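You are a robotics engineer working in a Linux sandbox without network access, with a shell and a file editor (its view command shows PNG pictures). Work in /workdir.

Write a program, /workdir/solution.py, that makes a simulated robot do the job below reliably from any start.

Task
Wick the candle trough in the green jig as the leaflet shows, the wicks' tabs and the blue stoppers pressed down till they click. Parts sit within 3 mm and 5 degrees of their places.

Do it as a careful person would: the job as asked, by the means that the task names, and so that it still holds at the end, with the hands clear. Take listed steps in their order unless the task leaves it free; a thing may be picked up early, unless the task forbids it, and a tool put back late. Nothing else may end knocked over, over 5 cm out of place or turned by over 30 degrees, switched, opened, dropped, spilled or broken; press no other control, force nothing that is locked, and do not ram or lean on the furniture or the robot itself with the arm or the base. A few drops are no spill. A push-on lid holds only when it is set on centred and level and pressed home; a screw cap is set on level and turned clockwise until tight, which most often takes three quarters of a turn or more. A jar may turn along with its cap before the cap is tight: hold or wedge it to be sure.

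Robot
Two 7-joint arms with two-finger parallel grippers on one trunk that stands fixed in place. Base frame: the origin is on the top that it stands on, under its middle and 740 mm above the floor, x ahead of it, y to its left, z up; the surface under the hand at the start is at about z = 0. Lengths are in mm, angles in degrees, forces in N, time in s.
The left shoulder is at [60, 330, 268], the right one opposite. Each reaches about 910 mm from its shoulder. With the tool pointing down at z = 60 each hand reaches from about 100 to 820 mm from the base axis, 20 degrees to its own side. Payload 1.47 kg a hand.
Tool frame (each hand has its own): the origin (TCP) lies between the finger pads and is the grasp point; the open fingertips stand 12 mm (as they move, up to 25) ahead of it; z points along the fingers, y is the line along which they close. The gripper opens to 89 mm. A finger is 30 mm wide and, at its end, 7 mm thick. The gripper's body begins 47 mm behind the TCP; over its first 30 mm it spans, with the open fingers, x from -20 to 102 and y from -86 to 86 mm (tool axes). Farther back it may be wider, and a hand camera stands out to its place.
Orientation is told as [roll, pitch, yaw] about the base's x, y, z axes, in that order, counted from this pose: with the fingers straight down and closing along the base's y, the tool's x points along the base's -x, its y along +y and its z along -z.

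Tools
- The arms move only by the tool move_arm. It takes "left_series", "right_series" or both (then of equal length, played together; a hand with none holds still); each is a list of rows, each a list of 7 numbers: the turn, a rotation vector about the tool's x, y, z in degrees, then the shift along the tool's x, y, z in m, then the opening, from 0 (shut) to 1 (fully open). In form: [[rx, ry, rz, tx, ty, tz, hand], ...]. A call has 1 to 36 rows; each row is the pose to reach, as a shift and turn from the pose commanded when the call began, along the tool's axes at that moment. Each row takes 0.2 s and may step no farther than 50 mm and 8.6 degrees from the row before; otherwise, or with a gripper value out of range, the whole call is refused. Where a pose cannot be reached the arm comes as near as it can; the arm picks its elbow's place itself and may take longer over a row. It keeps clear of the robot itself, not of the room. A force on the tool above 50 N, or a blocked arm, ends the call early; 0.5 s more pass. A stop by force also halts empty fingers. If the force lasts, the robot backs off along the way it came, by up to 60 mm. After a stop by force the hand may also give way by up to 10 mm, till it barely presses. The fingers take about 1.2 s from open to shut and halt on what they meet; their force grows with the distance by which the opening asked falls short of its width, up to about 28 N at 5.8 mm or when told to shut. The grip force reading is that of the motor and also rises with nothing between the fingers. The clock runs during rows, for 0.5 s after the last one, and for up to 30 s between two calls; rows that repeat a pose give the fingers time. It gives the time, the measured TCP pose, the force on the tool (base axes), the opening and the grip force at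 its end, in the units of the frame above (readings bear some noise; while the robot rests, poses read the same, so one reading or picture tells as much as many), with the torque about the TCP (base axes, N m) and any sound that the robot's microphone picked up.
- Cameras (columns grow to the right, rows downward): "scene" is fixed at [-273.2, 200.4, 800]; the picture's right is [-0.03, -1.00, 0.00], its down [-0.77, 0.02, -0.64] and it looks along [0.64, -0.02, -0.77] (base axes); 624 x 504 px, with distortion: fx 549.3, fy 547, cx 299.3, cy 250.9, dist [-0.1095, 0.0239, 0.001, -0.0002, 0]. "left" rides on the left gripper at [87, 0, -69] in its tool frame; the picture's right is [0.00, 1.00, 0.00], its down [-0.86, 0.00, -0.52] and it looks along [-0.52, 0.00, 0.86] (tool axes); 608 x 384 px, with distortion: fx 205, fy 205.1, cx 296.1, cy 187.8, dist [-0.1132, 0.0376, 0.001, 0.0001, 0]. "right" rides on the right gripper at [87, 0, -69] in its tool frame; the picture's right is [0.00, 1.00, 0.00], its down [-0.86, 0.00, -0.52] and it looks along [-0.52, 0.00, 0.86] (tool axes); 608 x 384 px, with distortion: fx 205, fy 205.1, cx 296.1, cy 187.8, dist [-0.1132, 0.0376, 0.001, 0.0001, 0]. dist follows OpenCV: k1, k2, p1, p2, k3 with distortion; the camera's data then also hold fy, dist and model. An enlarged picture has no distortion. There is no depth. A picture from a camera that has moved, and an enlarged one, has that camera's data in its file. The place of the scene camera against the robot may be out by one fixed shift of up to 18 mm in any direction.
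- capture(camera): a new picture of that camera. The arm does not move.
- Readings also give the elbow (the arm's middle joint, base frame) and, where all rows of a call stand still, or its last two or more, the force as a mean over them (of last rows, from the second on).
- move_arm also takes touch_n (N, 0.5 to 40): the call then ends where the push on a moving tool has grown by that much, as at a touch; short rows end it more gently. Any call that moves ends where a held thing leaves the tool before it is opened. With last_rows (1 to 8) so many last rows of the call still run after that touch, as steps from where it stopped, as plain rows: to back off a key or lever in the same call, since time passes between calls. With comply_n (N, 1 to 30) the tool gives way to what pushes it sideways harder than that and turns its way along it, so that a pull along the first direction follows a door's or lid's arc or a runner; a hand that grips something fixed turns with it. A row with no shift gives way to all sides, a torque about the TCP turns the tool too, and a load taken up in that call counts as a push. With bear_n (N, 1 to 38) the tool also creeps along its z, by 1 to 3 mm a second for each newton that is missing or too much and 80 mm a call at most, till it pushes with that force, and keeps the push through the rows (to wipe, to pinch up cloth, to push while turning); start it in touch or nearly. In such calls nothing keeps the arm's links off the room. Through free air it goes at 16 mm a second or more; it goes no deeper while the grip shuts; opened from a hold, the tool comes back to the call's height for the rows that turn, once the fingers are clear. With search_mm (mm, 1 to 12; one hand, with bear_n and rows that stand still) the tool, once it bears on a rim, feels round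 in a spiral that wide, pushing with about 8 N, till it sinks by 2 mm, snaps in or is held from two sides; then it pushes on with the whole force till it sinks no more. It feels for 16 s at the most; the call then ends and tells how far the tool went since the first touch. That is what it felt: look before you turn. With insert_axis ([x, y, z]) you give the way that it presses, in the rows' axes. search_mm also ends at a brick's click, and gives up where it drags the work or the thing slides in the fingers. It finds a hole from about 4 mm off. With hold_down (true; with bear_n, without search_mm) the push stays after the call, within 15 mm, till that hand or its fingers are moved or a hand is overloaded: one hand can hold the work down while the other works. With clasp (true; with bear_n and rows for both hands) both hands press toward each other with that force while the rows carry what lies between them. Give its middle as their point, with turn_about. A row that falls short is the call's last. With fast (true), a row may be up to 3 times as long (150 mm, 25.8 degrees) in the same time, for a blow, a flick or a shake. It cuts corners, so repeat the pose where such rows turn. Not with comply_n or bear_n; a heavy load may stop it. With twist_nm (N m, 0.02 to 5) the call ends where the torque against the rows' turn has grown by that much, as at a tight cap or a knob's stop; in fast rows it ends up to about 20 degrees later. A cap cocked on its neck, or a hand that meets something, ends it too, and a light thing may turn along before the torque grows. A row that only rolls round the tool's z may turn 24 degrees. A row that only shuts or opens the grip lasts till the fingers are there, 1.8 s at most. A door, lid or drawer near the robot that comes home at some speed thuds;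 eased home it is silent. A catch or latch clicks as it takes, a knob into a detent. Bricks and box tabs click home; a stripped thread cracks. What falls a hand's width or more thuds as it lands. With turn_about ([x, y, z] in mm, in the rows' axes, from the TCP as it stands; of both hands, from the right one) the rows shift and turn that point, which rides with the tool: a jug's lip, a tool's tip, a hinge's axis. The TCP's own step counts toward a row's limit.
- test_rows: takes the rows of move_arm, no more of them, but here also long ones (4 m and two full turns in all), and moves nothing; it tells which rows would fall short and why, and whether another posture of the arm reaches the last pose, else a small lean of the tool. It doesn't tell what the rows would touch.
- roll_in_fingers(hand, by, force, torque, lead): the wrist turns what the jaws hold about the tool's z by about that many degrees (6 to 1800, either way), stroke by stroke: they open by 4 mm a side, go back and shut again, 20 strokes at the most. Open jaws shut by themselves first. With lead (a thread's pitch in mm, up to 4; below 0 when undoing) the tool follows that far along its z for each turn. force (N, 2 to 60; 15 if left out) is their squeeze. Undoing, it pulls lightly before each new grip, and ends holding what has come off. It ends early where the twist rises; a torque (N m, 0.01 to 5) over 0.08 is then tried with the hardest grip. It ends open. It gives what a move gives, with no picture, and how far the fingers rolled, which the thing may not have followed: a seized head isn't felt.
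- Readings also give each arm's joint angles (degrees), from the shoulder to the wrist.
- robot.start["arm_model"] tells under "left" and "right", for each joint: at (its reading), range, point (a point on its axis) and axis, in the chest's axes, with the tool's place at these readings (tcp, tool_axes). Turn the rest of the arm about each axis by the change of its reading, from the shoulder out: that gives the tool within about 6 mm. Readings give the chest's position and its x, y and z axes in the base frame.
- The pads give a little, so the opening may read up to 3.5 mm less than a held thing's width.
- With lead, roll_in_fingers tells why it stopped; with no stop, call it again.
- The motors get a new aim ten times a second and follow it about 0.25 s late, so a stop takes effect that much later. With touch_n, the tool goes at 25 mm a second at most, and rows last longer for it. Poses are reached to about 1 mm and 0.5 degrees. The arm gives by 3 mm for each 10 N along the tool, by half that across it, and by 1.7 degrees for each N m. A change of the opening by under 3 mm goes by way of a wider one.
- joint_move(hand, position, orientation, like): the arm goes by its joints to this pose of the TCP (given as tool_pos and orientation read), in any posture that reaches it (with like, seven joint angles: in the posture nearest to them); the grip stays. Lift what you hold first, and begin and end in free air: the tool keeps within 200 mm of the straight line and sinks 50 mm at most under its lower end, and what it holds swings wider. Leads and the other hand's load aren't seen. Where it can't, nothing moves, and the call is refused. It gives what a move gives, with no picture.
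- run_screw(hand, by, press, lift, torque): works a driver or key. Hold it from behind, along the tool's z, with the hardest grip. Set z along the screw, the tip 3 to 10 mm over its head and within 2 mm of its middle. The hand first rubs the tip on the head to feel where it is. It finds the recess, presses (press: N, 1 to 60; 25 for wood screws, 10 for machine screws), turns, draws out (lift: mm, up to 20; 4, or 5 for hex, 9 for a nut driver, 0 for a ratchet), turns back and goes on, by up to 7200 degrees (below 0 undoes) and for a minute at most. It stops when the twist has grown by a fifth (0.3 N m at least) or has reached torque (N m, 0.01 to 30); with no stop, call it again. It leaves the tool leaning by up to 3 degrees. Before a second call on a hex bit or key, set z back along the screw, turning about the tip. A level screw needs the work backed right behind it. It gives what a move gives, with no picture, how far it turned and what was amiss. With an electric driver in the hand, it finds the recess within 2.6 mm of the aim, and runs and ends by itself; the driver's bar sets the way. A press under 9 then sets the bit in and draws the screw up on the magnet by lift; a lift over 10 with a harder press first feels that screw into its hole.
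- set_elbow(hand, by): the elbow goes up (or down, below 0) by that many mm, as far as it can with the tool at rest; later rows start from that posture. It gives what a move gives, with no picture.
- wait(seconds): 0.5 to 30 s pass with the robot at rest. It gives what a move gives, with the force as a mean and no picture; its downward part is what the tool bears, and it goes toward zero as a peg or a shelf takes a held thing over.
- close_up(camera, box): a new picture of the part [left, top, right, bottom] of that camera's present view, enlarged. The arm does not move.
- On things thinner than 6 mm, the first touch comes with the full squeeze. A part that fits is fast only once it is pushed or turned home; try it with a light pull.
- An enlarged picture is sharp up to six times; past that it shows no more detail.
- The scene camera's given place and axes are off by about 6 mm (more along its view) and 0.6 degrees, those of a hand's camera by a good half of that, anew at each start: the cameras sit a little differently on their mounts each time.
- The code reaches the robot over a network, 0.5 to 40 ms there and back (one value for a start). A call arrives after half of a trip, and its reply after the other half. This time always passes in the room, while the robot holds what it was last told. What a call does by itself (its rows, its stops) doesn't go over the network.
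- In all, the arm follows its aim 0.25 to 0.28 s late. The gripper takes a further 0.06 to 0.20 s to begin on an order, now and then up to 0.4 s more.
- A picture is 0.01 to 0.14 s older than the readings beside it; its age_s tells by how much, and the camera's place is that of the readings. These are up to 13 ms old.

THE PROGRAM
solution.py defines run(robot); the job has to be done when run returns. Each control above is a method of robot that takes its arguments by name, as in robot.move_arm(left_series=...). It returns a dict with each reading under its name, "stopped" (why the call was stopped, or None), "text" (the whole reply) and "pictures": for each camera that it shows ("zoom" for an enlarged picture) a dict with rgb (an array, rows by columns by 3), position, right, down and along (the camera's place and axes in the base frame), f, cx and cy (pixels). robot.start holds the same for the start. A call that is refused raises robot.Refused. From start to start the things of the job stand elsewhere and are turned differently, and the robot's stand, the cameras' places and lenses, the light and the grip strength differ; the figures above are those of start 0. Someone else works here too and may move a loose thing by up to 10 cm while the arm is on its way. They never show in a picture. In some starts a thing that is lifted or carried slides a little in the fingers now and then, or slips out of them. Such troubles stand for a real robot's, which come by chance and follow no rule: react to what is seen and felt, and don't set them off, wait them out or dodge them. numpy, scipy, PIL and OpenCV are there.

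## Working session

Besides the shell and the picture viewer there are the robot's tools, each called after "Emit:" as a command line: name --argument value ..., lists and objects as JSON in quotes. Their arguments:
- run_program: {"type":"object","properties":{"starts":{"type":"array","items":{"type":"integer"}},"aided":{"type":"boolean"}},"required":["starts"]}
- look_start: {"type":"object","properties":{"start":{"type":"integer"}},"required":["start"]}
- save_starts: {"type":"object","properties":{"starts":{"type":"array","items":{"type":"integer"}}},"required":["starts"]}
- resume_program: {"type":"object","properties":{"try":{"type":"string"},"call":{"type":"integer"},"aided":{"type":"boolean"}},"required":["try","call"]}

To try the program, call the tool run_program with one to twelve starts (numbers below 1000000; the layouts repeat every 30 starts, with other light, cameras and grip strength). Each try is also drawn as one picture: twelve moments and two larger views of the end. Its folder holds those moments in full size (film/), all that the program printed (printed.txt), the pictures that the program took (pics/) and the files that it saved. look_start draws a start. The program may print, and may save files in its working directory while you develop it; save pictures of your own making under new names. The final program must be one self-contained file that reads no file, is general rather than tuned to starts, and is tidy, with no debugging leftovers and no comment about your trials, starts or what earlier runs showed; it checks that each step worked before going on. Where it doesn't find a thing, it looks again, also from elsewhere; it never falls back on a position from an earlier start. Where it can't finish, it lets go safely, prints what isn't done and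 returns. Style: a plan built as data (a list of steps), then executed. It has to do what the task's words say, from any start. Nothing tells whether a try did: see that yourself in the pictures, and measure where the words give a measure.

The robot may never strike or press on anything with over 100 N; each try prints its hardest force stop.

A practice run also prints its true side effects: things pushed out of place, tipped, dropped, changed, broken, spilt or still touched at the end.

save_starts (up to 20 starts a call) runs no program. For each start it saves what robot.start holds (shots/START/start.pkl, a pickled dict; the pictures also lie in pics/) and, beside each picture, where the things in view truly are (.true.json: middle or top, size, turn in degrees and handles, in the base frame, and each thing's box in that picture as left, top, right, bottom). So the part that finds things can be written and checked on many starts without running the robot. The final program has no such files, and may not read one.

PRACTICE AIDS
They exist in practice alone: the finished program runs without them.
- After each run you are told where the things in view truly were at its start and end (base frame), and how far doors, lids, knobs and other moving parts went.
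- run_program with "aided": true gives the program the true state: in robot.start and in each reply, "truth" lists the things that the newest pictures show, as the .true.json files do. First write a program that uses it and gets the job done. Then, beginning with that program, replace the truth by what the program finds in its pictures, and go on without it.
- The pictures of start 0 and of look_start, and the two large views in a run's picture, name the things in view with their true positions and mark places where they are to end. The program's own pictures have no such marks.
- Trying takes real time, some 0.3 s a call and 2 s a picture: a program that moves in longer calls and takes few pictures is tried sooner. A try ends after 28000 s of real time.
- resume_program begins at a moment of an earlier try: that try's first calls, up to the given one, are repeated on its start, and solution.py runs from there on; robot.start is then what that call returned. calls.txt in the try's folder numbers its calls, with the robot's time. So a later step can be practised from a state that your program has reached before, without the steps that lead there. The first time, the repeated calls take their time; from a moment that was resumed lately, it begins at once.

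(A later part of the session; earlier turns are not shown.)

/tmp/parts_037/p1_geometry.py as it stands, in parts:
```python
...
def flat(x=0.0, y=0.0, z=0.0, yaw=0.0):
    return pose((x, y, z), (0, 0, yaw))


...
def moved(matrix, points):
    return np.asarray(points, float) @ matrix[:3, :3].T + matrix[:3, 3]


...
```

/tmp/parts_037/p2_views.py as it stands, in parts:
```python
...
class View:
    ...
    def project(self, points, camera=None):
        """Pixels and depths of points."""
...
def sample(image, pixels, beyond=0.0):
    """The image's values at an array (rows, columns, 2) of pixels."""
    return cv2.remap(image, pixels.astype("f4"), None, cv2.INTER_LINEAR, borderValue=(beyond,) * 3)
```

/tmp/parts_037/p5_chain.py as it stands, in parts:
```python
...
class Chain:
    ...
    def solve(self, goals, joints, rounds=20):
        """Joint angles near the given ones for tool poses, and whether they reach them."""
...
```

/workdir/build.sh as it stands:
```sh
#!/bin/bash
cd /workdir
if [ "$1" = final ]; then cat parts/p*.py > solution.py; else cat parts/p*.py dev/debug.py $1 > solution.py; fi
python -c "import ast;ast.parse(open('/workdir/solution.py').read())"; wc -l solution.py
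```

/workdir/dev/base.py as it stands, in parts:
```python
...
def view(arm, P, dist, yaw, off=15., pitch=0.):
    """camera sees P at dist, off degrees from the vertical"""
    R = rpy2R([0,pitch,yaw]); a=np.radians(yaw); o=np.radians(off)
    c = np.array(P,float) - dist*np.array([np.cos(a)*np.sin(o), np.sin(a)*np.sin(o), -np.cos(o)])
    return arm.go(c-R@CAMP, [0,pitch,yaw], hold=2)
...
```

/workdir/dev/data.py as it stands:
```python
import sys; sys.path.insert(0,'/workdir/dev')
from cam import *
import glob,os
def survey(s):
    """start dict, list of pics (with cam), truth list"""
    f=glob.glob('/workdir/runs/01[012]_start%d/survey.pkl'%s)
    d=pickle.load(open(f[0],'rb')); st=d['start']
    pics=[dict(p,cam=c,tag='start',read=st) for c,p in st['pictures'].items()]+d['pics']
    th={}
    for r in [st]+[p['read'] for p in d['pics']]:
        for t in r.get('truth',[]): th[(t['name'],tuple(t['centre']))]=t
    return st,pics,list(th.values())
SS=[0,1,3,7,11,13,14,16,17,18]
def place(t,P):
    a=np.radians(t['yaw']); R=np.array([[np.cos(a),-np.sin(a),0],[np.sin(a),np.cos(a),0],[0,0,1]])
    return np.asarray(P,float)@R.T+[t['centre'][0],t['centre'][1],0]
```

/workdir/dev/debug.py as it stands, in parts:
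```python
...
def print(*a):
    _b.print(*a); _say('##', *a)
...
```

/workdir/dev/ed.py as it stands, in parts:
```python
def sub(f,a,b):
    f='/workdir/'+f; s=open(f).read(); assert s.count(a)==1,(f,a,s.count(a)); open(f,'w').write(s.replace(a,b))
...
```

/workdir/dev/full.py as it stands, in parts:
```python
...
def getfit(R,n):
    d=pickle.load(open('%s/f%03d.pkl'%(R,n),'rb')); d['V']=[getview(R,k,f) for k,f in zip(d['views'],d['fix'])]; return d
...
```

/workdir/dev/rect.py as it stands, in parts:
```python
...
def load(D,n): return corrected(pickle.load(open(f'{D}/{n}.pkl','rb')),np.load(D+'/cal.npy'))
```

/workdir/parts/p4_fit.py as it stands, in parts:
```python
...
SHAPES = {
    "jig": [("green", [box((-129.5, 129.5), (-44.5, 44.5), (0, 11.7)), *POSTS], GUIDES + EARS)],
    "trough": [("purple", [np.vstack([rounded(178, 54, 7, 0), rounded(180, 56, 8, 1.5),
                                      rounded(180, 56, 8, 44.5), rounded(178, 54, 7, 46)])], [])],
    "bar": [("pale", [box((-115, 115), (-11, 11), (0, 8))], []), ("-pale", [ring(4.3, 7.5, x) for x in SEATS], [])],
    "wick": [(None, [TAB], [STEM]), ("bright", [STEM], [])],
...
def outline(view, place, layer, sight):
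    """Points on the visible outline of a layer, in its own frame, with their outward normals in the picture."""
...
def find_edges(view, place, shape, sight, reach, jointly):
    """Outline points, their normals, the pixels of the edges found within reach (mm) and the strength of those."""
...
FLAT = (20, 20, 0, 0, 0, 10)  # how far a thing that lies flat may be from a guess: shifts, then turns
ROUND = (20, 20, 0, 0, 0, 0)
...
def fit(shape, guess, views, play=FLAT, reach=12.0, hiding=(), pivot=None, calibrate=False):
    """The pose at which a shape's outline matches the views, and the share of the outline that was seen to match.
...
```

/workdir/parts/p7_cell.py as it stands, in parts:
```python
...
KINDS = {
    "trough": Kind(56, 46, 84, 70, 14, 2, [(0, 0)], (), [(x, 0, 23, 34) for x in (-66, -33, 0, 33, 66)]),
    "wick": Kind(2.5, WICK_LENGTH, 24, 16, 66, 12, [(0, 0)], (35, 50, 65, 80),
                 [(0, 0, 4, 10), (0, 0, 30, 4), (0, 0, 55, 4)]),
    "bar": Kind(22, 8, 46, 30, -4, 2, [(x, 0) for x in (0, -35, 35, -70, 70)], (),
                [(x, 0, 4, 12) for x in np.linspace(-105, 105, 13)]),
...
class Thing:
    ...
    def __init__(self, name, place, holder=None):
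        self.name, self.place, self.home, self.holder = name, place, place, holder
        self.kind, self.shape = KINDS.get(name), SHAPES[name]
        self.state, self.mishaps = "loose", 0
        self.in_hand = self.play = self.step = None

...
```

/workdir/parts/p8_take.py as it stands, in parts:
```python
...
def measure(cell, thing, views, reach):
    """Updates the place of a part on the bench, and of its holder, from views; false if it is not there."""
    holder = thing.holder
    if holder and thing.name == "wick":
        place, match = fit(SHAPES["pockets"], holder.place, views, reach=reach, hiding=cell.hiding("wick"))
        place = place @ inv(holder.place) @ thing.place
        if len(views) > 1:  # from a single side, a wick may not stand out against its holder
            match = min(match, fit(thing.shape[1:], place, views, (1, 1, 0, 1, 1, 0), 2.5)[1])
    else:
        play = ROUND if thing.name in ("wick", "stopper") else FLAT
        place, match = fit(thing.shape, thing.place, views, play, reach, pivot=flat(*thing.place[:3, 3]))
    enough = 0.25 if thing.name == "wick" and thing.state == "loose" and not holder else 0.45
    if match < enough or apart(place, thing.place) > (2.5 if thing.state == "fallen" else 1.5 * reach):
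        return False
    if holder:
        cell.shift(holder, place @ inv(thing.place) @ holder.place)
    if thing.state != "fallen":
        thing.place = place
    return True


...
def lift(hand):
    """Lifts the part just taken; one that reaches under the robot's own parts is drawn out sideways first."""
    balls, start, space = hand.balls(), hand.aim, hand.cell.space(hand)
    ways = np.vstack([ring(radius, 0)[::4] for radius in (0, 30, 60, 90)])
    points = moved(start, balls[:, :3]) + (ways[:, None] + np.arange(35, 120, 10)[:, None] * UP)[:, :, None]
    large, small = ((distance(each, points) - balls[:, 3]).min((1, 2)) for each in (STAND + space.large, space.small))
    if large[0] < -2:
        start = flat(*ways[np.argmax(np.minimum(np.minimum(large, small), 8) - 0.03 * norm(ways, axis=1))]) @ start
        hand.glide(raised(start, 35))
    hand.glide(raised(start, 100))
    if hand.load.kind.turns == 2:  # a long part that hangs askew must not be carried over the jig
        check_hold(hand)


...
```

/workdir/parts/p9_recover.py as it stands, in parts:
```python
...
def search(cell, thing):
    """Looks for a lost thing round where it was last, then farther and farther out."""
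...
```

```bash
cd /workdir && grep -il leant runs/03[89]*/log.txt; grep -c POP runs/039*/log.txt | grep -v ':0'; grep -B14 -A14 "does not sit right" runs/039_start226/log.txt | grep -v joint | cut -c1-150; for r in runs/039*; do grep -E "fit[0-9]+ trough" $r/log.txt | awk '{printf "%s ", $4}'; echo; done
```

```text
runs/039_start210/log.txt:2
runs/039_start213/log.txt:3
runs/039_start216/log.txt:2
runs/039_start221/log.txt:1
runs/039_start223/log.txt:1
runs/039_start224/log.txt:1
runs/039_start226/log.txt:1
runs/039_start228/log.txt:1
runs/039_start229/log.txt:1
 112 67 move_ l t96 [254.9, 128.5, 62.5] [   0    6 -135] F [-2.5, -3.0, 1.0] w 56.1 n1   
 115 68 move_ l t100 [254.5, 129.4, 50.2] [   0    6 -134] F [-1.3, -1.5, -1.0] w 56.1 n19 touch 8 STOP stopped in row 17 (left hand): the force 
 116 69 move_ l t101 [255.1, 128.7, 51.1] [   0    6 -134] F [-1.5, -0.5, -0.9] w 56.1 n2   
 117 70 move_ l t102 [255.0, 129.1, 51.0] [   0    6 -135] F [-0.7, -1.8, -1.1] w 56.1 n1   
 117 71 move_ l t102 [255.0, 129.2, 51.0] [   0    6 -135] F [-1.2, -2.1, -0.7] w 56.1 n1   
 118 72 move_ l t103 [254.9, 130.0, 51.1] [   0    6 -135] F [-1.0, -2.3, -0.8] w 56.1 n1   
 118 73 move_ l t104 [254.9, 130.1, 51.1] [   0    6 -135] F [-1.6, -2.2, 0.5] w 56.1 n1   
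 119 74 move_ l t104 [254.9, 130.0, 51.1] [   0    6 -135] F [-0.8, -1.0, 0.9] w 56.1 n1   
 120 75 move_ l t105 [254.9, 129.9, 51.1] [   0    6 -135] F [-0.7, -2.3, -0.6] w 56.1 n1   
 120 76 move_ l t106 [254.9, 130.2, 51.0] [   0    6 -135] F [-0.3, 0.4, -0.3] w 70.5 n1   
 122 77 move_ l t109 [254.7, 129.4, 164.4] [   0    6 -135] F [0.3, -0.1, -0.4] w 70.5 n9   
 131   fit010 trough q0.29 [257.21 132.54  12.72] y-133.7 l0.3 d [0.41 0.2  0.72] 
 131 ## the trough does not sit right; trying again
 132 84 move_ l t117 [257.5, 141.7, 223.6] [   0  -12 -100] F [0.0, 0.5, -0.5] w 88.4 n1   
 148 ## look_round h097 [256.8  132.34   0.  ] 110 4
 150   fit011 trough q0.35 [306.59 165.97  27.99] y36.1 l6.1 d [14.59  1.97 21.99] 
 151   fit012 trough q0.27 [230.45 103.48   3.35] y47.1 l25.6 d [22.45 15.48 -2.65] 
q0.99 q0.96 q0.89 q0.93 q0.98 q0.92 q0.98 
q0.97 q0.96 q0.86 q0.92 q0.97 q0.93 q0.97 
q0.99 q0.93 q0.90 q0.97 q0.96 q0.92 q1.00 
q0.93 q0.06 q0.87 q1.00 q1.00 q1.00 q1.00 q1.00 q1.00 q0.96 
q0.96 q0.88 q0.87 q0.97 q0.96 q0.59 q1.00 q0.93 q1.00 
q0.99 q0.94 q0.90 q0.98 q0.92 q0.92 q0.98 
q0.93 q0.81 q0.62 q0.68 q0.68 q0.78 q0.96 q0.99 
q1.00 q0.93 q0.90 q0.96 q0.95 q0.93 q0.98 
q0.93 q0.18 q0.92 q1.00 q1.00 q1.00 q1.00 q1.00 q1.00 q1.00 q1.00 q0.62 q0.99 q1.00 q0.96 
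q1.00 q0.48 q0.48 q0.58 q0.56 q0.43 q0.57 q0.29 q0.35 q0.27 q0.75 q0.74 q0.74 q0.52 q0.44 q0.71 q0.72 q0.72 q0.87 q0.98 
q1.00 q0.98 q0.99 q1.00 q0.98 q1.00 q0.96 
q0.93 q0.92 q0.82 q0.91 q0.95 q0.97 q0.98 
```

```bash
cd /workdir && grep -E "fit[0-9]+ trough" runs/039_start226/log.txt | cut -c1-110; python - <<'EOF'
import cv2,numpy as np
ims=[cv2.imread('/workdir/runs/039_start226/%s.jpg'%n) for n in ('f003_0','f004_0','f005_0','f006_0','f009_0','f010_0')]
cv2.imwrite('/workdir/v/a.png',np.vstack([np.hstack([cv2.resize(i,(608,384)) for i in ims[k:k+2]]) for k in (0,2,4)]))
EOF
```

```text
  79   fit003 trough q1.00 [-4.65 -9.41  0.  ] y-140.0 l0.0 d [-4.65 -9.41  0.  ] 
  82   fit004 trough q0.48 [5.06 0.9  0.  ] y-139.2 l0.0 d [5.06 0.9  0.  ] 
  85   fit005 trough q0.48 [0.3  1.38 0.  ] y-140.2 l0.0 d [0.3  1.38 0.  ] 
  91   fit006 trough q0.58 [  1.     0.37 -18.19] y179.2 l0.5 d [-0.07  0.34 -0.08] 
  92   fit007 trough q0.56 [  1.01   0.07 -19.42] y179.3 l0.3 d [-0.06  0.04 -1.32] 
  97   fit008 trough q0.43 [  0.     0.39 -19.53] y179.2 l0.5 d [-1.11  0.22 -0.12] 
  97   fit009 trough q0.57 [ -0.1    0.58 -18.36] y179.8 l5.3 d [-1.2   0.41  1.05] 
 131   fit010 trough q0.29 [257.21 132.54  12.72] y-133.7 l0.3 d [0.41 0.2  0.72] 
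 150   fit011 trough q0.35 [306.59 165.97  27.99] y36.1 l6.1 d [14.59  1.97 21.99] 
 151   fit012 trough q0.27 [230.45 103.48   3.35] y47.1 l25.6 d [22.45 15.48 -2.65] 
 174   fit013 trough q0.75 [296.63 175.52  47.98] y47.1 l23.7 d [12.63 11.52 41.98] 
 182   fit014 trough q0.74 [-0.69 -2.18  0.  ] y-134.3 l23.7 d [-0.69 -2.18  0.  ] 
 186   fit015 trough q0.74 [-0.02 -0.84  0.  ] y-134.3 l23.7 d [-0.02 -0.84  0.  ] 
 189   fit016 trough q0.52 [1.57 0.02 0.  ] y-135.8 l23.7 d [1.57 0.02 0.  ] 
 196   fit017 trough q0.44 [ 15.81   0.18 -17.02] y177.8 l24.1 d [ 0.72 -0.36  0.12] 
 197   fit018 trough q0.71 [ 16.84   0.71 -15.24] y178.9 l25.8 d [1.75 0.17 1.9 ] 
 202   fit019 trough q0.72 [  8.7    0.47 -21.04] y179.5 l0.3 d [ 0.07 -0.   -0.02] 
 202   fit020 trough q0.72 [  8.66   0.41 -21.08] y179.5 l0.3 d [ 0.03 -0.06 -0.06] 
 236   fit021 trough q0.87 [258.39 131.77  12.67] y-134.4 l1.2 d [ 1.59 -0.57  0.67] 
 542   fit056 trough q0.98 [256.68 131.59   8.12] y-134.3 l1.1 d [-0.13 -0.75 -3.88] 
```

View /workdir/v/a.png

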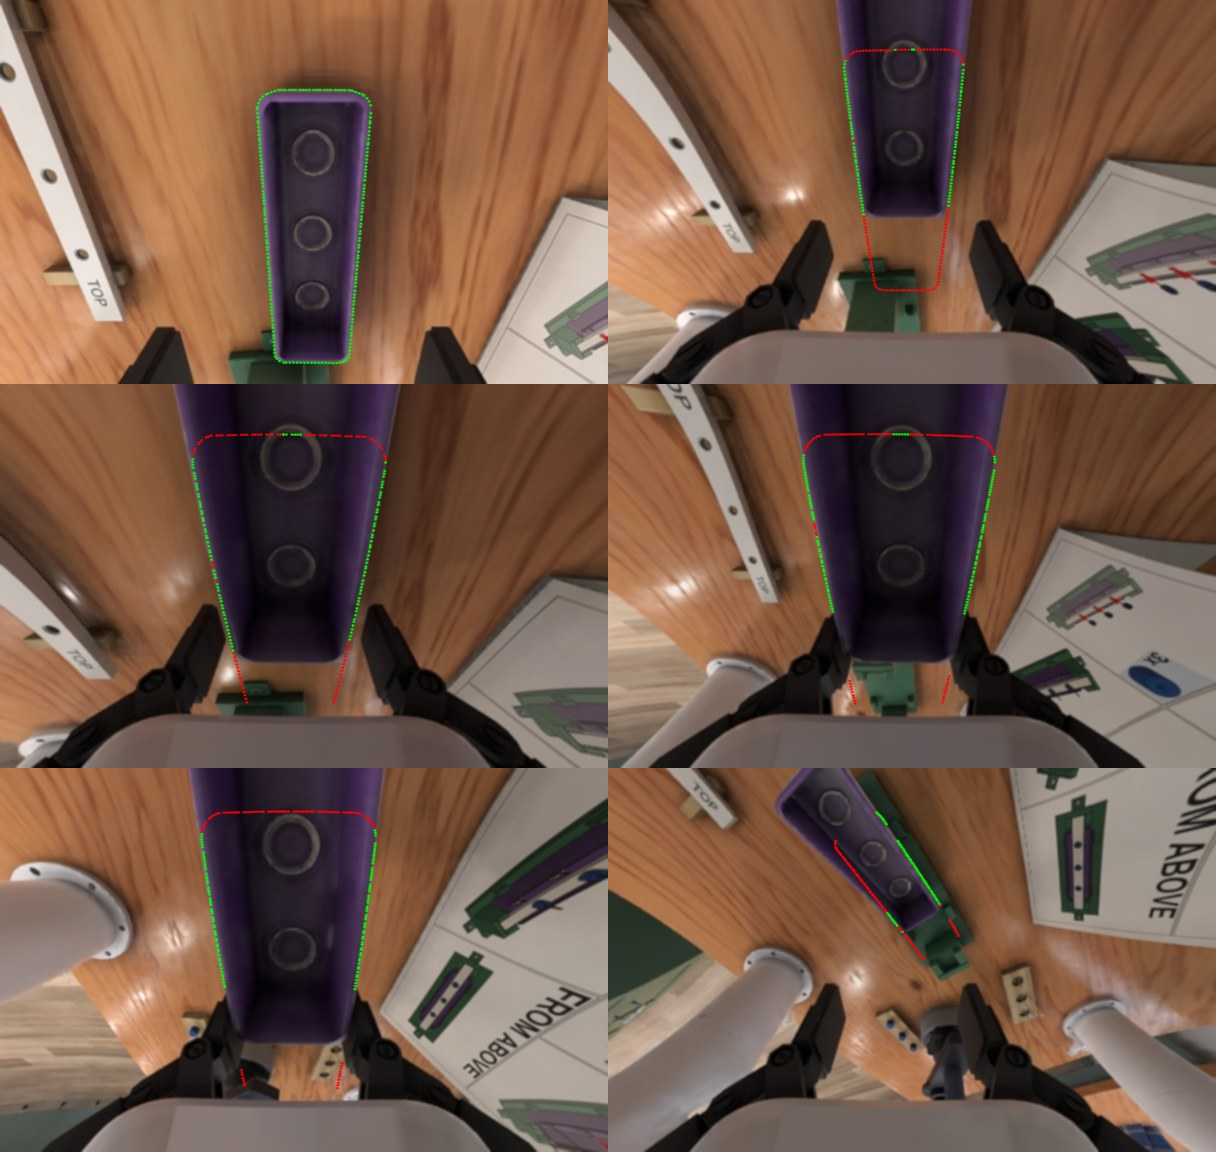

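```bash
cd /workdir && cat > dev/t_ends.py <<'EOF'
exec(open('/workdir/dev/full.py').read())
import re
def stats(v,shape,P):
    sight=v.sight(())
    pts,nrm,found,st=find_edges(v,P,shape,sight,0.6,False)
    px,depth=v.project(moved(P,pts)); good=(st>.2)&(abs(((px-found)*nrm).sum(1))<1.5)
    lam=np.linalg.eigvals(np.linalg.solve(nrm.T@nrm,nrm[good].T@nrm[good])).real.min()
    pts,nrm=outline(v,P,shape[0],sight); px,depth=v.project(moved(P,pts)); k=(v.focal[0]/depth)[:,None]*nrm
    col=v.colours[shape[0][0]]
    i,o=(sample(col,(px+by*k)[None],.5)[0] for by in(-7,7))
    ok=i>o+0.01
    lam2=np.linalg.eigvals(np.linalg.solve(nrm.T@nrm,nrm[ok].T@nrm[ok])).real.min()
    return good.mean(),lam,lam2
out=[]
for R in sorted(glob.glob('runs/03[3-9]*'))[int(sys.argv[1])::2]:
    L=open(R+'/log.txt').read()
    for n in re.findall(r'fit(\d+) (?:bar|trough) ',L):
        d=pickle.load(open('%s/f%s.pkl'%(R,n),'rb'))
        if tuple(d['play'])!=FLAT or len(d['views'])!=1: continue
        d=getfit(R,int(n)); sh=SHAPES[d['name']]; v=d['V'][0]
        try:
            a=stats(v,sh,d['place']); sh_=[stats(v,sh,d['place']@flat(x)) for x in(-55,-25,25,55)]
        except Exception as e: continue
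        out.append((R,n,d['name'],d['reach'],a,sh_))
pickle.dump(out,open('/tmp/ends%s.pkl'%sys.argv[1],'wb'))
EOF
export OMP_NUM_THREADS=1 OPENBLAS_NUM_THREADS=1; (timeout 550 python dev/t_ends.py 0 &) ; timeout 550 python dev/t_ends.py 1; sleep 15; python - <<'EOF'
import pickle,numpy as np
np.set_printoptions(precision=2,suppress=True,linewidth=200)
O=sum((pickle.load(open('/tmp/ends%d.pkl'%k,'rb')) for k in(0,1)),[])
for name in('trough','bar'):
    o=[x for x in O if x[2]==name and x[4][0]>.42]
    A=np.array([x[4] for x in o]); S=np.array([x[5] for x in o]).reshape(-1,3)
    print(name,len(o)); 
    for j,l in enumerate(('q','lam','lam2')): print(l,'true',np.percentile(A[:,j],[0,1,2,5,10,50]),'shifted',np.percentile(S[:,j],[50,90,95,99,100]))
    for x in sorted(o,key=lambda x:x[4][2])[:10]: print('  ',x[0][5:],x[1],x[3],np.array(x[4]))
EOF
```

```text
trough 239
q true [0.42 0.43 0.47 0.49 0.58 0.92] shifted [0.6  0.7  0.74 0.8  0.86]
lam true [0.05 0.09 0.17 0.28 0.39 0.86] shifted [0.07 0.25 0.33 0.63 0.79]
lam2 true [0.05 0.28 0.52 0.8  0.88 1.  ] shifted [0.3  0.58 0.72 0.84 0.92]
   038_start99 016 3 [0.49 0.05 0.05]
   039_start226 004 4 [0.47 0.08 0.07]
   039_start226 005 3 [0.55 0.18 0.14]
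   038_start99 015 4 [0.5  0.47 0.5 ]
   038_start99 014 16 [0.55 0.5  0.5 ]
   038_start99 028 16 [0.47 0.41 0.52]
   038_start99 029 4 [0.48 0.38 0.63]
   033_start47 005 3 [0.71 0.68 0.66]
   038_start99 030 3 [0.42 0.28 0.67]
   037_start107 003 16 [0.99 0.96 0.7 ]
bar 286
q true [0.71 0.75 0.78 0.89 0.95 1.  ] shifted [0.75 0.92 0.95 0.96 0.98]
lam true [0.31 0.48 0.56 0.7  0.87 1.  ] shifted [0.24 0.59 0.71 0.78 0.95]
lam2 true [0.56 0.62 0.77 0.85 0.89 0.99] shifted [0.12 0.44 0.83 0.93 1.  ]
   038_start77 036 3 [0.73 0.7  0.56]
   036_start43 033 16 [0.99 0.91 0.56]
   036_start77 034 3 [0.77 0.77 0.61]
   033_start47 029 3 [0.82 0.81 0.62]
   038_start103 027 3 [0.88 0.85 0.71]
   037_start107 024 3 [0.93 0.79 0.75]
   037_start92 031 16 [0.97 0.83 0.78]
   037_start108 027 3 [0.89 0.7  0.81]
   038_start103 026 4 [0.92 0.9  0.81]
   037_start107 034 3 [0.94 0.89 0.81]
```

```bash
cd /workdir && python - <<'EOF'
import pickle,numpy as np
np.set_printoptions(precision=2,suppress=True,linewidth=200)
O=sum((pickle.load(open('/tmp/ends%d.pkl'%k,'rb')) for k in(0,1)),[])
O=[x for x in O if not any(k in x[0] for k in('038_start94','038_start95','038_start96','038_start99','226'))]
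for name in('trough','bar'):
  for reach in(16,4,3):
    o=[x for x in O if x[2]==name and x[4][0]>.42 and x[3]==reach]
    A=np.array([x[4] for x in o]); S=np.array([x[5] for x in o])
    print(name,reach,len(o),'lam true low',np.sort(A[:,1])[:6],'| shifted share under .45',(S[:,:,1]<.45).mean(0),'under .6',(S[:,:,1]<.6).mean(0),[(x[0][5:],x[1]) for x in sorted(o,key=lambda x:x[4][1])[:2]])
EOF
```

```text
trough 16 71 lam true low [0.35 0.59 0.66 0.66 0.66 0.72] | shifted share under .45 [1. 1. 1. 1.] under .6 [1. 1. 1. 1.] [('038_start103', '009'), ('038_start101', '014')]
trough 4 67 lam true low [0.34 0.39 0.41 0.43 0.48 0.49] | shifted share under .45 [1. 1. 1. 1.] under .6 [1. 1. 1. 1.] [('037_start120', '009'), ('038_start103', '010')]
trough 3 61 lam true low [0.22 0.28 0.34 0.36 0.39 0.4 ] | shifted share under .45 [0.87 0.61 1.   1.  ] under .6 [0.98 0.77 1.   1.  ] [('038_start103', '011'), ('037_start107', '011')]
bar 16 96 lam true low [0.37 0.72 0.81 0.83 0.88 0.89] | shifted share under .45 [0.36 1.   1.   0.93] under .6 [0.75 1.   1.   0.99] [('037_start92', '045'), ('037_start108', '039')]
bar 4 96 lam true low [0.31 0.41 0.53 0.56 0.63 0.65] | shifted share under .45 [0.14 1.   1.   0.76] under .6 [0.73 1.   1.   1.  ] [('037_start92', '046'), ('037_start92', '043')]
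bar 3 82 lam true low [0.49 0.55 0.59 0.65 0.68 0.7 ] | shifted share under .45 [0.06 1.   1.   0.45] under .6 [0.39 1.   1.   1.  ] [('037_start108', '041'), ('038_start92', '037')]
```

```bash
cd /workdir && sed -i 's/ok=i>o+0.01/ok=i>o+0.25/' dev/t_ends.py && export OMP_NUM_THREADS=1 OPENBLAS_NUM_THREADS=1; (timeout 550 python dev/t_ends.py 0 &) ; timeout 550 python dev/t_ends.py 1; sleep 25; python - <<'EOF'
import pickle,numpy as np
np.set_printoptions(precision=2,suppress=True,linewidth=200)
O=sum((pickle.load(open('/tmp/ends%d.pkl'%k,'rb')) for k in(0,1)),[])
print([(x[1],np.array(x[4])) for x in O if '226' in x[0]][:3])
O=[x for x in O if not any(k in x[0] for k in('038_start99','226'))]
for name in('trough','bar'):
  for reach in(16,4,3):
    o=[x for x in O if x[2]==name and x[4][0]>.42 and x[3]==reach]
    A=np.array([x[4] for x in o]); S=np.array([x[5] for x in o])
    print(name,reach,len(o),'lam true low',np.sort(A[:,2])[:6],'| shifted share under .25',(S[:,:,2]<.25).mean(0),'under .4',(S[:,:,2]<.4).mean(0),[(x[0][5:],x[1]) for x in sorted(o,key=lambda x:x[4][2])[:2]])
EOF
```

```text
[('003', array([1., 1., 1.])), ('004', array([0.47, 0.08, 0.07])), ('005', array([0.55, 0.18, 0.12]))]
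trough 16 79 lam true low [0.64 0.64 0.64 0.64 0.65 0.66] | shifted share under .25 [0.85 0.97 1.   0.14] under .4 [1.   1.   1.   0.76] [('037_start107', '003'), ('038_start77', '003')]
trough 4 74 lam true low [0.67 0.7  0.75 0.8  0.84 0.86] | shifted share under .25 [0.72 0.68 0.99 0.09] under .4 [0.92 0.8  1.   0.8 ] [('036_start61', '004'), ('033_start31', '004')]
trough 3 68 lam true low [0.61 0.75 0.79 0.81 0.81 0.82] | shifted share under .25 [0.15 0.18 0.75 0.22] under .4 [0.72 0.31 0.91 0.69] [('033_start47', '005'), ('038_start95', '005')]
bar 16 99 lam true low [0.56 0.72 0.89 0.91 0.92 0.93] | shifted share under .25 [0.99 0.99 0.84 0.96] under .4 [0.99 0.99 0.94 0.96] [('036_start43', '033'), ('037_start92', '031')]
bar 4 99 lam true low [0.53 0.71 0.75 0.77 0.77 0.81] | shifted share under .25 [0.86 0.81 0.65 0.99] under .4 [0.99 0.83 0.89 1.  ] [('036_start43', '034'), ('038_start103', '026')]
bar 3 85 lam true low [0.54 0.55 0.55 0.65 0.68 0.69] | shifted share under .25 [0.59 0.45 0.54 0.93] under .4 [0.89 0.47 0.81 0.96] [('036_start77', '034'), ('038_start77', '036')]
```

```bash
cd /workdir && python - <<'EOF'
s=open('dev/t_ends.py').read()
s=s.replace("lam2=np.linalg.eigvals(np.linalg.solve(nrm.T@nrm,nrm[ok].T@nrm[ok])).real.min()","e=abs(pts[:,0])>shape[0][1][0][:,0].max()-2; lam2=(ok[e].sum()+2)/(e.sum()+2)")
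open('dev/t_ends.py','w').write(s)
EOF
export OMP_NUM_THREADS=1 OPENBLAS_NUM_THREADS=1; (timeout 550 python dev/t_ends.py 0 &) ; timeout 550 python dev/t_ends.py 1; sleep 25; python - <<'EOF'
import pickle,numpy as np
np.set_printoptions(precision=2,suppress=True,linewidth=200)
O=sum((pickle.load(open('/tmp/ends%d.pkl'%k,'rb')) for k in(0,1)),[])
print([(x[1],np.array(x[4])) for x in O if '226' in x[0]][:3])
O=[x for x in O if not any(k in x[0] for k in('038_start99','226'))]
for name in('trough','bar'):
  for reach in(16,4,3):
    o=[x for x in O if x[2]==name and x[4][0]>.42 and x[3]==reach]
    A=np.array([x[4] for x in o]); S=np.array([x[5] for x in o])
    print(name,reach,len(o),'lam true low',np.sort(A[:,2])[:6],'| shifted share under .25',(S[:,:,2]<.25).mean(0),'under .4',(S[:,:,2]<.4).mean(0),[(x[0][5:],x[1]) for x in sorted(o,key=lambda x:x[4][2])[:2]])
EOF
```

```text
[('003', array([1., 1., 1.])), ('004', array([0.47, 0.08, 0.08])), ('005', array([0.55, 0.18, 0.07]))]
trough 16 79 lam true low [0.63 0.63 0.63 0.63 0.64 0.65] | shifted share under .25 [0.82 1.   0.99 0.13] under .4 [1.  1.  1.  0.8] [('036_start77', '003'), ('037_start107', '003')]
trough 4 74 lam true low [0.65 0.69 0.79 0.84 0.85 0.87] | shifted share under .25 [0.93 0.91 0.97 0.15] under .4 [0.96 0.97 1.   0.81] [('036_start61', '004'), ('033_start31', '004')]
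trough 3 68 lam true low [0.6  0.78 0.82 0.95 0.95 0.96] | shifted share under .25 [0.72 0.28 0.79 0.28] under .4 [0.87 0.35 1.   0.69] [('033_start47', '005'), ('038_start101', '005')]
bar 16 99 lam true low [0.75 0.78 0.91 0.91 0.92 0.95] | shifted share under .25 [0.41 0.38 0.58 0.7 ] under .4 [0.96 0.96 0.88 0.93] [('036_start43', '033'), ('037_start92', '031')]
bar 4 99 lam true low [0.62 0.75 0.84 0.86 0.88 0.9 ] | shifted share under .25 [0.24 0.29 0.39 0.22] under .4 [0.99 0.82 0.8  0.96] [('037_start92', '046'), ('036_start43', '034')]
bar 3 85 lam true low [0.67 0.75 0.76 0.78 0.8  0.89] | shifted share under .25 [0.04 0.29 0.38 0.09] under .4 [0.89 0.47 0.76 0.86] [('038_start92', '037'), ('036_start43', '035')]
```

```bash
cd /workdir && cat >> parts/p4_fit.py <<'EOF'


def ends_match(view, place, layer):
    """The share of a long part's visible ends at which its colour stops; its sides would match further along too."""
    points, normals = outline(view, place, layer, view.sight(()))
    ends = abs(points[:, 0]) > layer[1][0][:, 0].max() - 2
    if not ends.any():
        return 1.0
    pixels, depth = view.project(moved(place, points[ends]))
    steps = 7 * view.focal[0] / depth[:, None] * normals[ends]
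    inner, outer = sample(view.colours[layer[0]], np.array([pixels - steps, pixels + steps]), 0.5)
    return ((inner - outer > 0.25).sum() + 2) / (ends.sum() + 2)
EOF
cat > /tmp/e.py <<'EOF'
exec(open('/workdir/dev/ed.py').read())
sub('parts/p8_take.py','''    else:
        play = ROUND if thing.name in ("wick", "stopper") else FLAT
        place, match = fit(thing.shape, thing.place, views, play, reach, pivot=flat(*thing.place[:3, 3]))
''','''    else:
        play = FLAT if thing.long else ROUND
        place, match = fit(thing.shape, thing.place, views, play, reach, pivot=flat(*thing.place[:3, 3]))
        if thing.long:
            match = min(match, ends_match(views[0], place, thing.shape[0]))
''')
sub('parts/p8_take.py','if hand.load.kind.turns == 2:','if hand.load.long:')
sub('parts/p7_cell.py','''        self.kind, self.shape = KINDS.get(name), SHAPES[name]
''','''        self.kind, self.shape, self.long = KINDS.get(name), SHAPES[name], name in ("trough", "bar")
''')
EOF
python /tmp/e.py; cat > /tmp/a.py <<'EOF'
exec(open('/workdir/dev/full.py').read())
for n in(3,4,5,14,15,16):
    d=getfit('runs/039_start226',n); print(n,ends_match(d['V'][0],d['place'],SHAPES['trough'][0]))
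EOF
python /tmp/a.py; grep -h -B12 -A3 "POP" runs/039_start213/log.txt | grep -v joint | cut -c1-170 | head -50
```

```text
3 1.0
4 0.07547169811320754
5 0.07272727272727272
14 1.0
15 1.0
16 1.0
 345 253 move_ l t336 [366.2, 242.6, 137.9] [  0   0 -45] F [-0.4, 0.2, -0.2] w 13.9 n1   
 346 254 move_ l t337 [366.2, 242.6, 137.9] [  0   0 -45] F [0.4, 0.2, 0.1] w 24.1 n1   
 347 255 move_ l t339 [365.9, 243.0, 156.3] [  0   0 -45] F [0.0, 0.0, 0.5] w 24.1 n5   
 347 256 move_ l t340 [365.9, 243.0, 156.3] [  0   0 -45] F [0.8, 0.1, 0.0] w 8.4 n1   
 351 259 move_ l t347 [366.4, 242.3, 112.5] [  0   0 -45] F [0.7, 0.1, -0.3] w 8.4 n28 touch 4  
 352 260 move_ l t348 [366.1, 242.5, 110.4] [  0   0 -45] F [-0.2, -0.6, 0.2] w 8.4 n2   
 352 261 move_ l t349 [366.0, 242.5, 109.2] [  0   0 -45] F [-0.1, -0.3, -0.5] w 8.4 n2   
 353 262 move_ l t350 [366.0, 242.6, 107.9] [  0   0 -45] F [0.0, -0.6, -0.3] w 8.4 n2   
 353 263 move_ l t351 [366.3, 242.5, 106.6] [  0   0 -45] F [-0.4, 0.7, 1.3] w 8.4 n2   
 354 264 move_ l t352 [365.0, 242.7, 105.8] [  0   0 -45] F [0.0, -0.2, -0.2] w 8.4 n2   
 354 265 move_ l t353 [366.3, 242.4, 104.9] [  0   0 -45] F [0.5, -0.5, 0.4] w 8.4 n2   
 355 ## POP at call 266
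 355 266 move_ l t354 [366.2, 242.3, 104.6] [  0   0 -45] F [0.6, -0.5, 2.2] w 8.4 n2   heard: pop
 356 267 move_ l t355 [366.6, 242.1, 104.1] [  0   0 -45] F [-1.1, 1.9, 5.4] w 8.4 n2   heard: snap
 359 268 move_ l t362 [366.2, 243.1, 164.6] [  0   0 -45] F [-0.7, -0.7, -0.4] w 8.4 n31   
 359 269 move_ l t363 [366.2, 243.1, 164.5] [  0   0 -45] F [0.3, 0.1, 0.0] w 0.3 n1   
 362 272 move_ l t367 [367.2, 242.4, 135.2] [  0   0 -45] F [-0.3, 0.2, 0.2] w 0.3 n16 touch 4  
 363 273 move_ l t368 [366.2, 241.6, 134.1] [  0   0 -45] F [-0.2, -0.5, -0.2] w 0.3 n1   
 363 274 move_ l t369 [366.3, 241.7, 134.1] [  0   0 -45] F [-0.7, 0.5, 0.8] w 0.3 n1   
 363 275 move_ l t370 [366.3, 241.7, 134.1] [  0   0 -45] F [-0.4, 0.0, -0.3] w 0.3 n1   
 364 276 move_ l t370 [366.7, 241.9, 132.6] [  0   0 -45] F [0.4, 0.4, -0.2] w 0.3 n1   
 364 277 move_ l t371 [366.1, 242.7, 131.6] [  0   0 -45] F [0.4, -0.1, 0.8] w 0.3 n1   
 365 278 move_ l t372 [366.9, 241.8, 131.2] [  0   0 -45] F [-0.5, -1.2, 1.5] w 0.3 n1   heard: snap
 367 ## POP at call 279
 367 279 move_ l t376 [367.1, 242.6, 164.8] [  0   0 -45] F [0.0, 0.3, -0.6] w 0.3 n18   heard: pop
 367 280 move_ l t377 [367.1, 242.5, 164.7] [  0   0 -45] F [0.1, -0.1, -0.9] w 0.3 n1   
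--
 429 347 move_ l t465 [288.4, 164.3, 139.9] [   0    0 -165] F [0.0, 0.0, 0.0] w 14.4 n1   
 429 348 move_ l t465 [288.4, 164.3, 140.0] [   0    0 -165] F [0.1, -0.5, -1.0] w 14.4 n1   
 430 349 move_ l t466 [288.6, 165.7, 140.3] [   0    0 -165] F [0.0, 0.2, 0.1] w 14.4 n1   
 430 350 move_ l t467 [288.5, 164.4, 139.9] [   0    0 -165] F [0.2, -0.1, -0.2] w 14.4 n1   
 431 351 move_ l t468 [288.6, 164.4, 140.0] [   0    0 -165] F [-0.1, -0.9, -0.4] w 14.4 n1   
 431 352 move_ l t468 [288.6, 164.4, 140.0] [   0    0 -165] F [-0.3, 0.4, -0.5] w 14.4 n1   
 432 353 move_ l t469 [287.7, 165.2, 140.0] [   0    0 -165] F [0.3, -0.5, -0.1] w 14.4 n1   
 432 354 move_ l t470 [288.4, 164.3, 139.8] [   0    0 -165] F [0.8, -0.5, -0.4] w 14.4 n1   
 433 355 move_ l t470 [288.5, 164.4, 138.7] [   0    0 -165] F [-0.1, -0.1, 0.4] w 14.4 n1   
 434 356 move_ l t471 [288.6, 166.0, 138.9] [   0    0 -165] F [-0.3, -0.2, 0.0] w 14.4 n1   
 434 357 move_ l t472 [288.5, 165.9, 137.7] [   0    0 -165] F [0.0, -0.6, 0.2] w 14.4 n1   
 435 358 move_ l t473 [288.5, 165.9, 137.7] [   0    0 -165] F [0.4, 0.3, -0.1] w 14.4 n1   
 436 ## POP at call 359
 436 359 move_ l t473 [289.0, 165.6, 136.3] [   0    0 -165] F [-0.1, 0.3, -0.4] w 14.4 n1   heard: pop
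 436 360 move_ l t474 [289.0, 165.6, 136.3] [   0    0 -165] F [0.3, 0.3, -0.7] w 24.3 n1   
 437 361 move_ l t476 [288.7, 164.5, 155.3] [   0    0 -165] F [0.0, -0.3, 0.0] w 24.3 n5   
```

```bash
cd /workdir && python - <<'EOF'
import glob,re
from collections import Counter
C=Counter()
for f in sorted(glob.glob('runs/03[689]*/log.txt')):
    L=open(f).read().split('\n'); step=None
    for i,l in enumerate(L):
        m=re.search(r'STEP (\w+)',l)
        if m: step=m[1]
        if 'heard: ' in l and 'pop' in l:
            m=re.search(r'(\d+) (move_|joint) . t\d+ \[([^\]]*)\] \[([^\]]*)\] F \[([^\]]*)\] w (\S+) (\S+)',l)
            w=float(m[6]); z=float(m[3].split(',')[2]); 
            ph=step+' '+('held' if 12<w<17 or 1<w<3 or 20<w<23 else 'press stopper' if 7<w<10 else 'press wick' if w<1 else 'open')+(' rise' if int(m[7][1:] or 0)>12 else '')
            C[ph]+=1
            if '039' in f: print(f[5:17],ph,m[3],m[4],'F',m[5],m[7],l.split('heard:')[1])
print(C, len(glob.glob('runs/03[689]*/log.txt')))
EOF
```

```text
039_start210 stopper press stopper 365.9, 241.6, 104.1    0    0 -135 F -0.8, 0.8, 3.0 n2  pop, snap
039_start210 stopper press stopper 326.4, 204.1, 104.0   0   0 -75 F -1.6, 0.9, 3.6 n2  snap, pop
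039_start213 stopper press stopper 366.2, 242.3, 104.6   0   0 -45 F 0.6, -0.5, 2.2 n2  pop
039_start213 stopper press wick rise 367.1, 242.6, 164.8   0   0 -45 F 0.0, 0.3, -0.6 n18  pop
039_start213 stopper held 289.0, 165.6, 136.3    0    0 -165 F -0.1, 0.3, -0.4 n1  pop
039_start216 stopper held 288.0, 165.1, 138.0   0   0 -75 F -0.2, 0.2, -0.1 n1  pop
039_start216 stopper press stopper 365.7, 241.7, 103.9   0   0 -45 F 0.7, -0.4, 2.6 n2  snap, pop
039_start221 stopper press stopper 288.2, 163.8, 104.0    0    0 -165 F 0.0, -0.8, 2.8 n2  pop, snap
039_start223 stopper open 331.6, -207.9, 136.9   0   0 105 F 0.8, 0.3, -0.5 n1  pop
039_start224 stopper held 288.3, 165.3, 140.7    0  -15 -165 F -0.6, -0.6, -0.4 n1  pop
039_start226 stopper held 294.1, 170.0, 142.1   0 -15  46 F 0.6, 0.0, 0.7 n1  pop
039_start228 stopper press stopper 194.4, 230.0, 103.9  0 15  0 F -0.3, 0.9, 0.7 n2  pop, snap
039_start229 stopper held 287.8, 164.1, 139.4   0  15 -75 F -0.4, -0.2, 0.1 n1  pop
Counter({'stopper held': 12, 'stopper press stopper': 10, 'stopper press wick rise': 5, 'stopper open': 1}) 34
```

```bash
cd /workdir && awk 'length>120' parts/*.py; ./build.sh
```

```text
1796 solution.py
```

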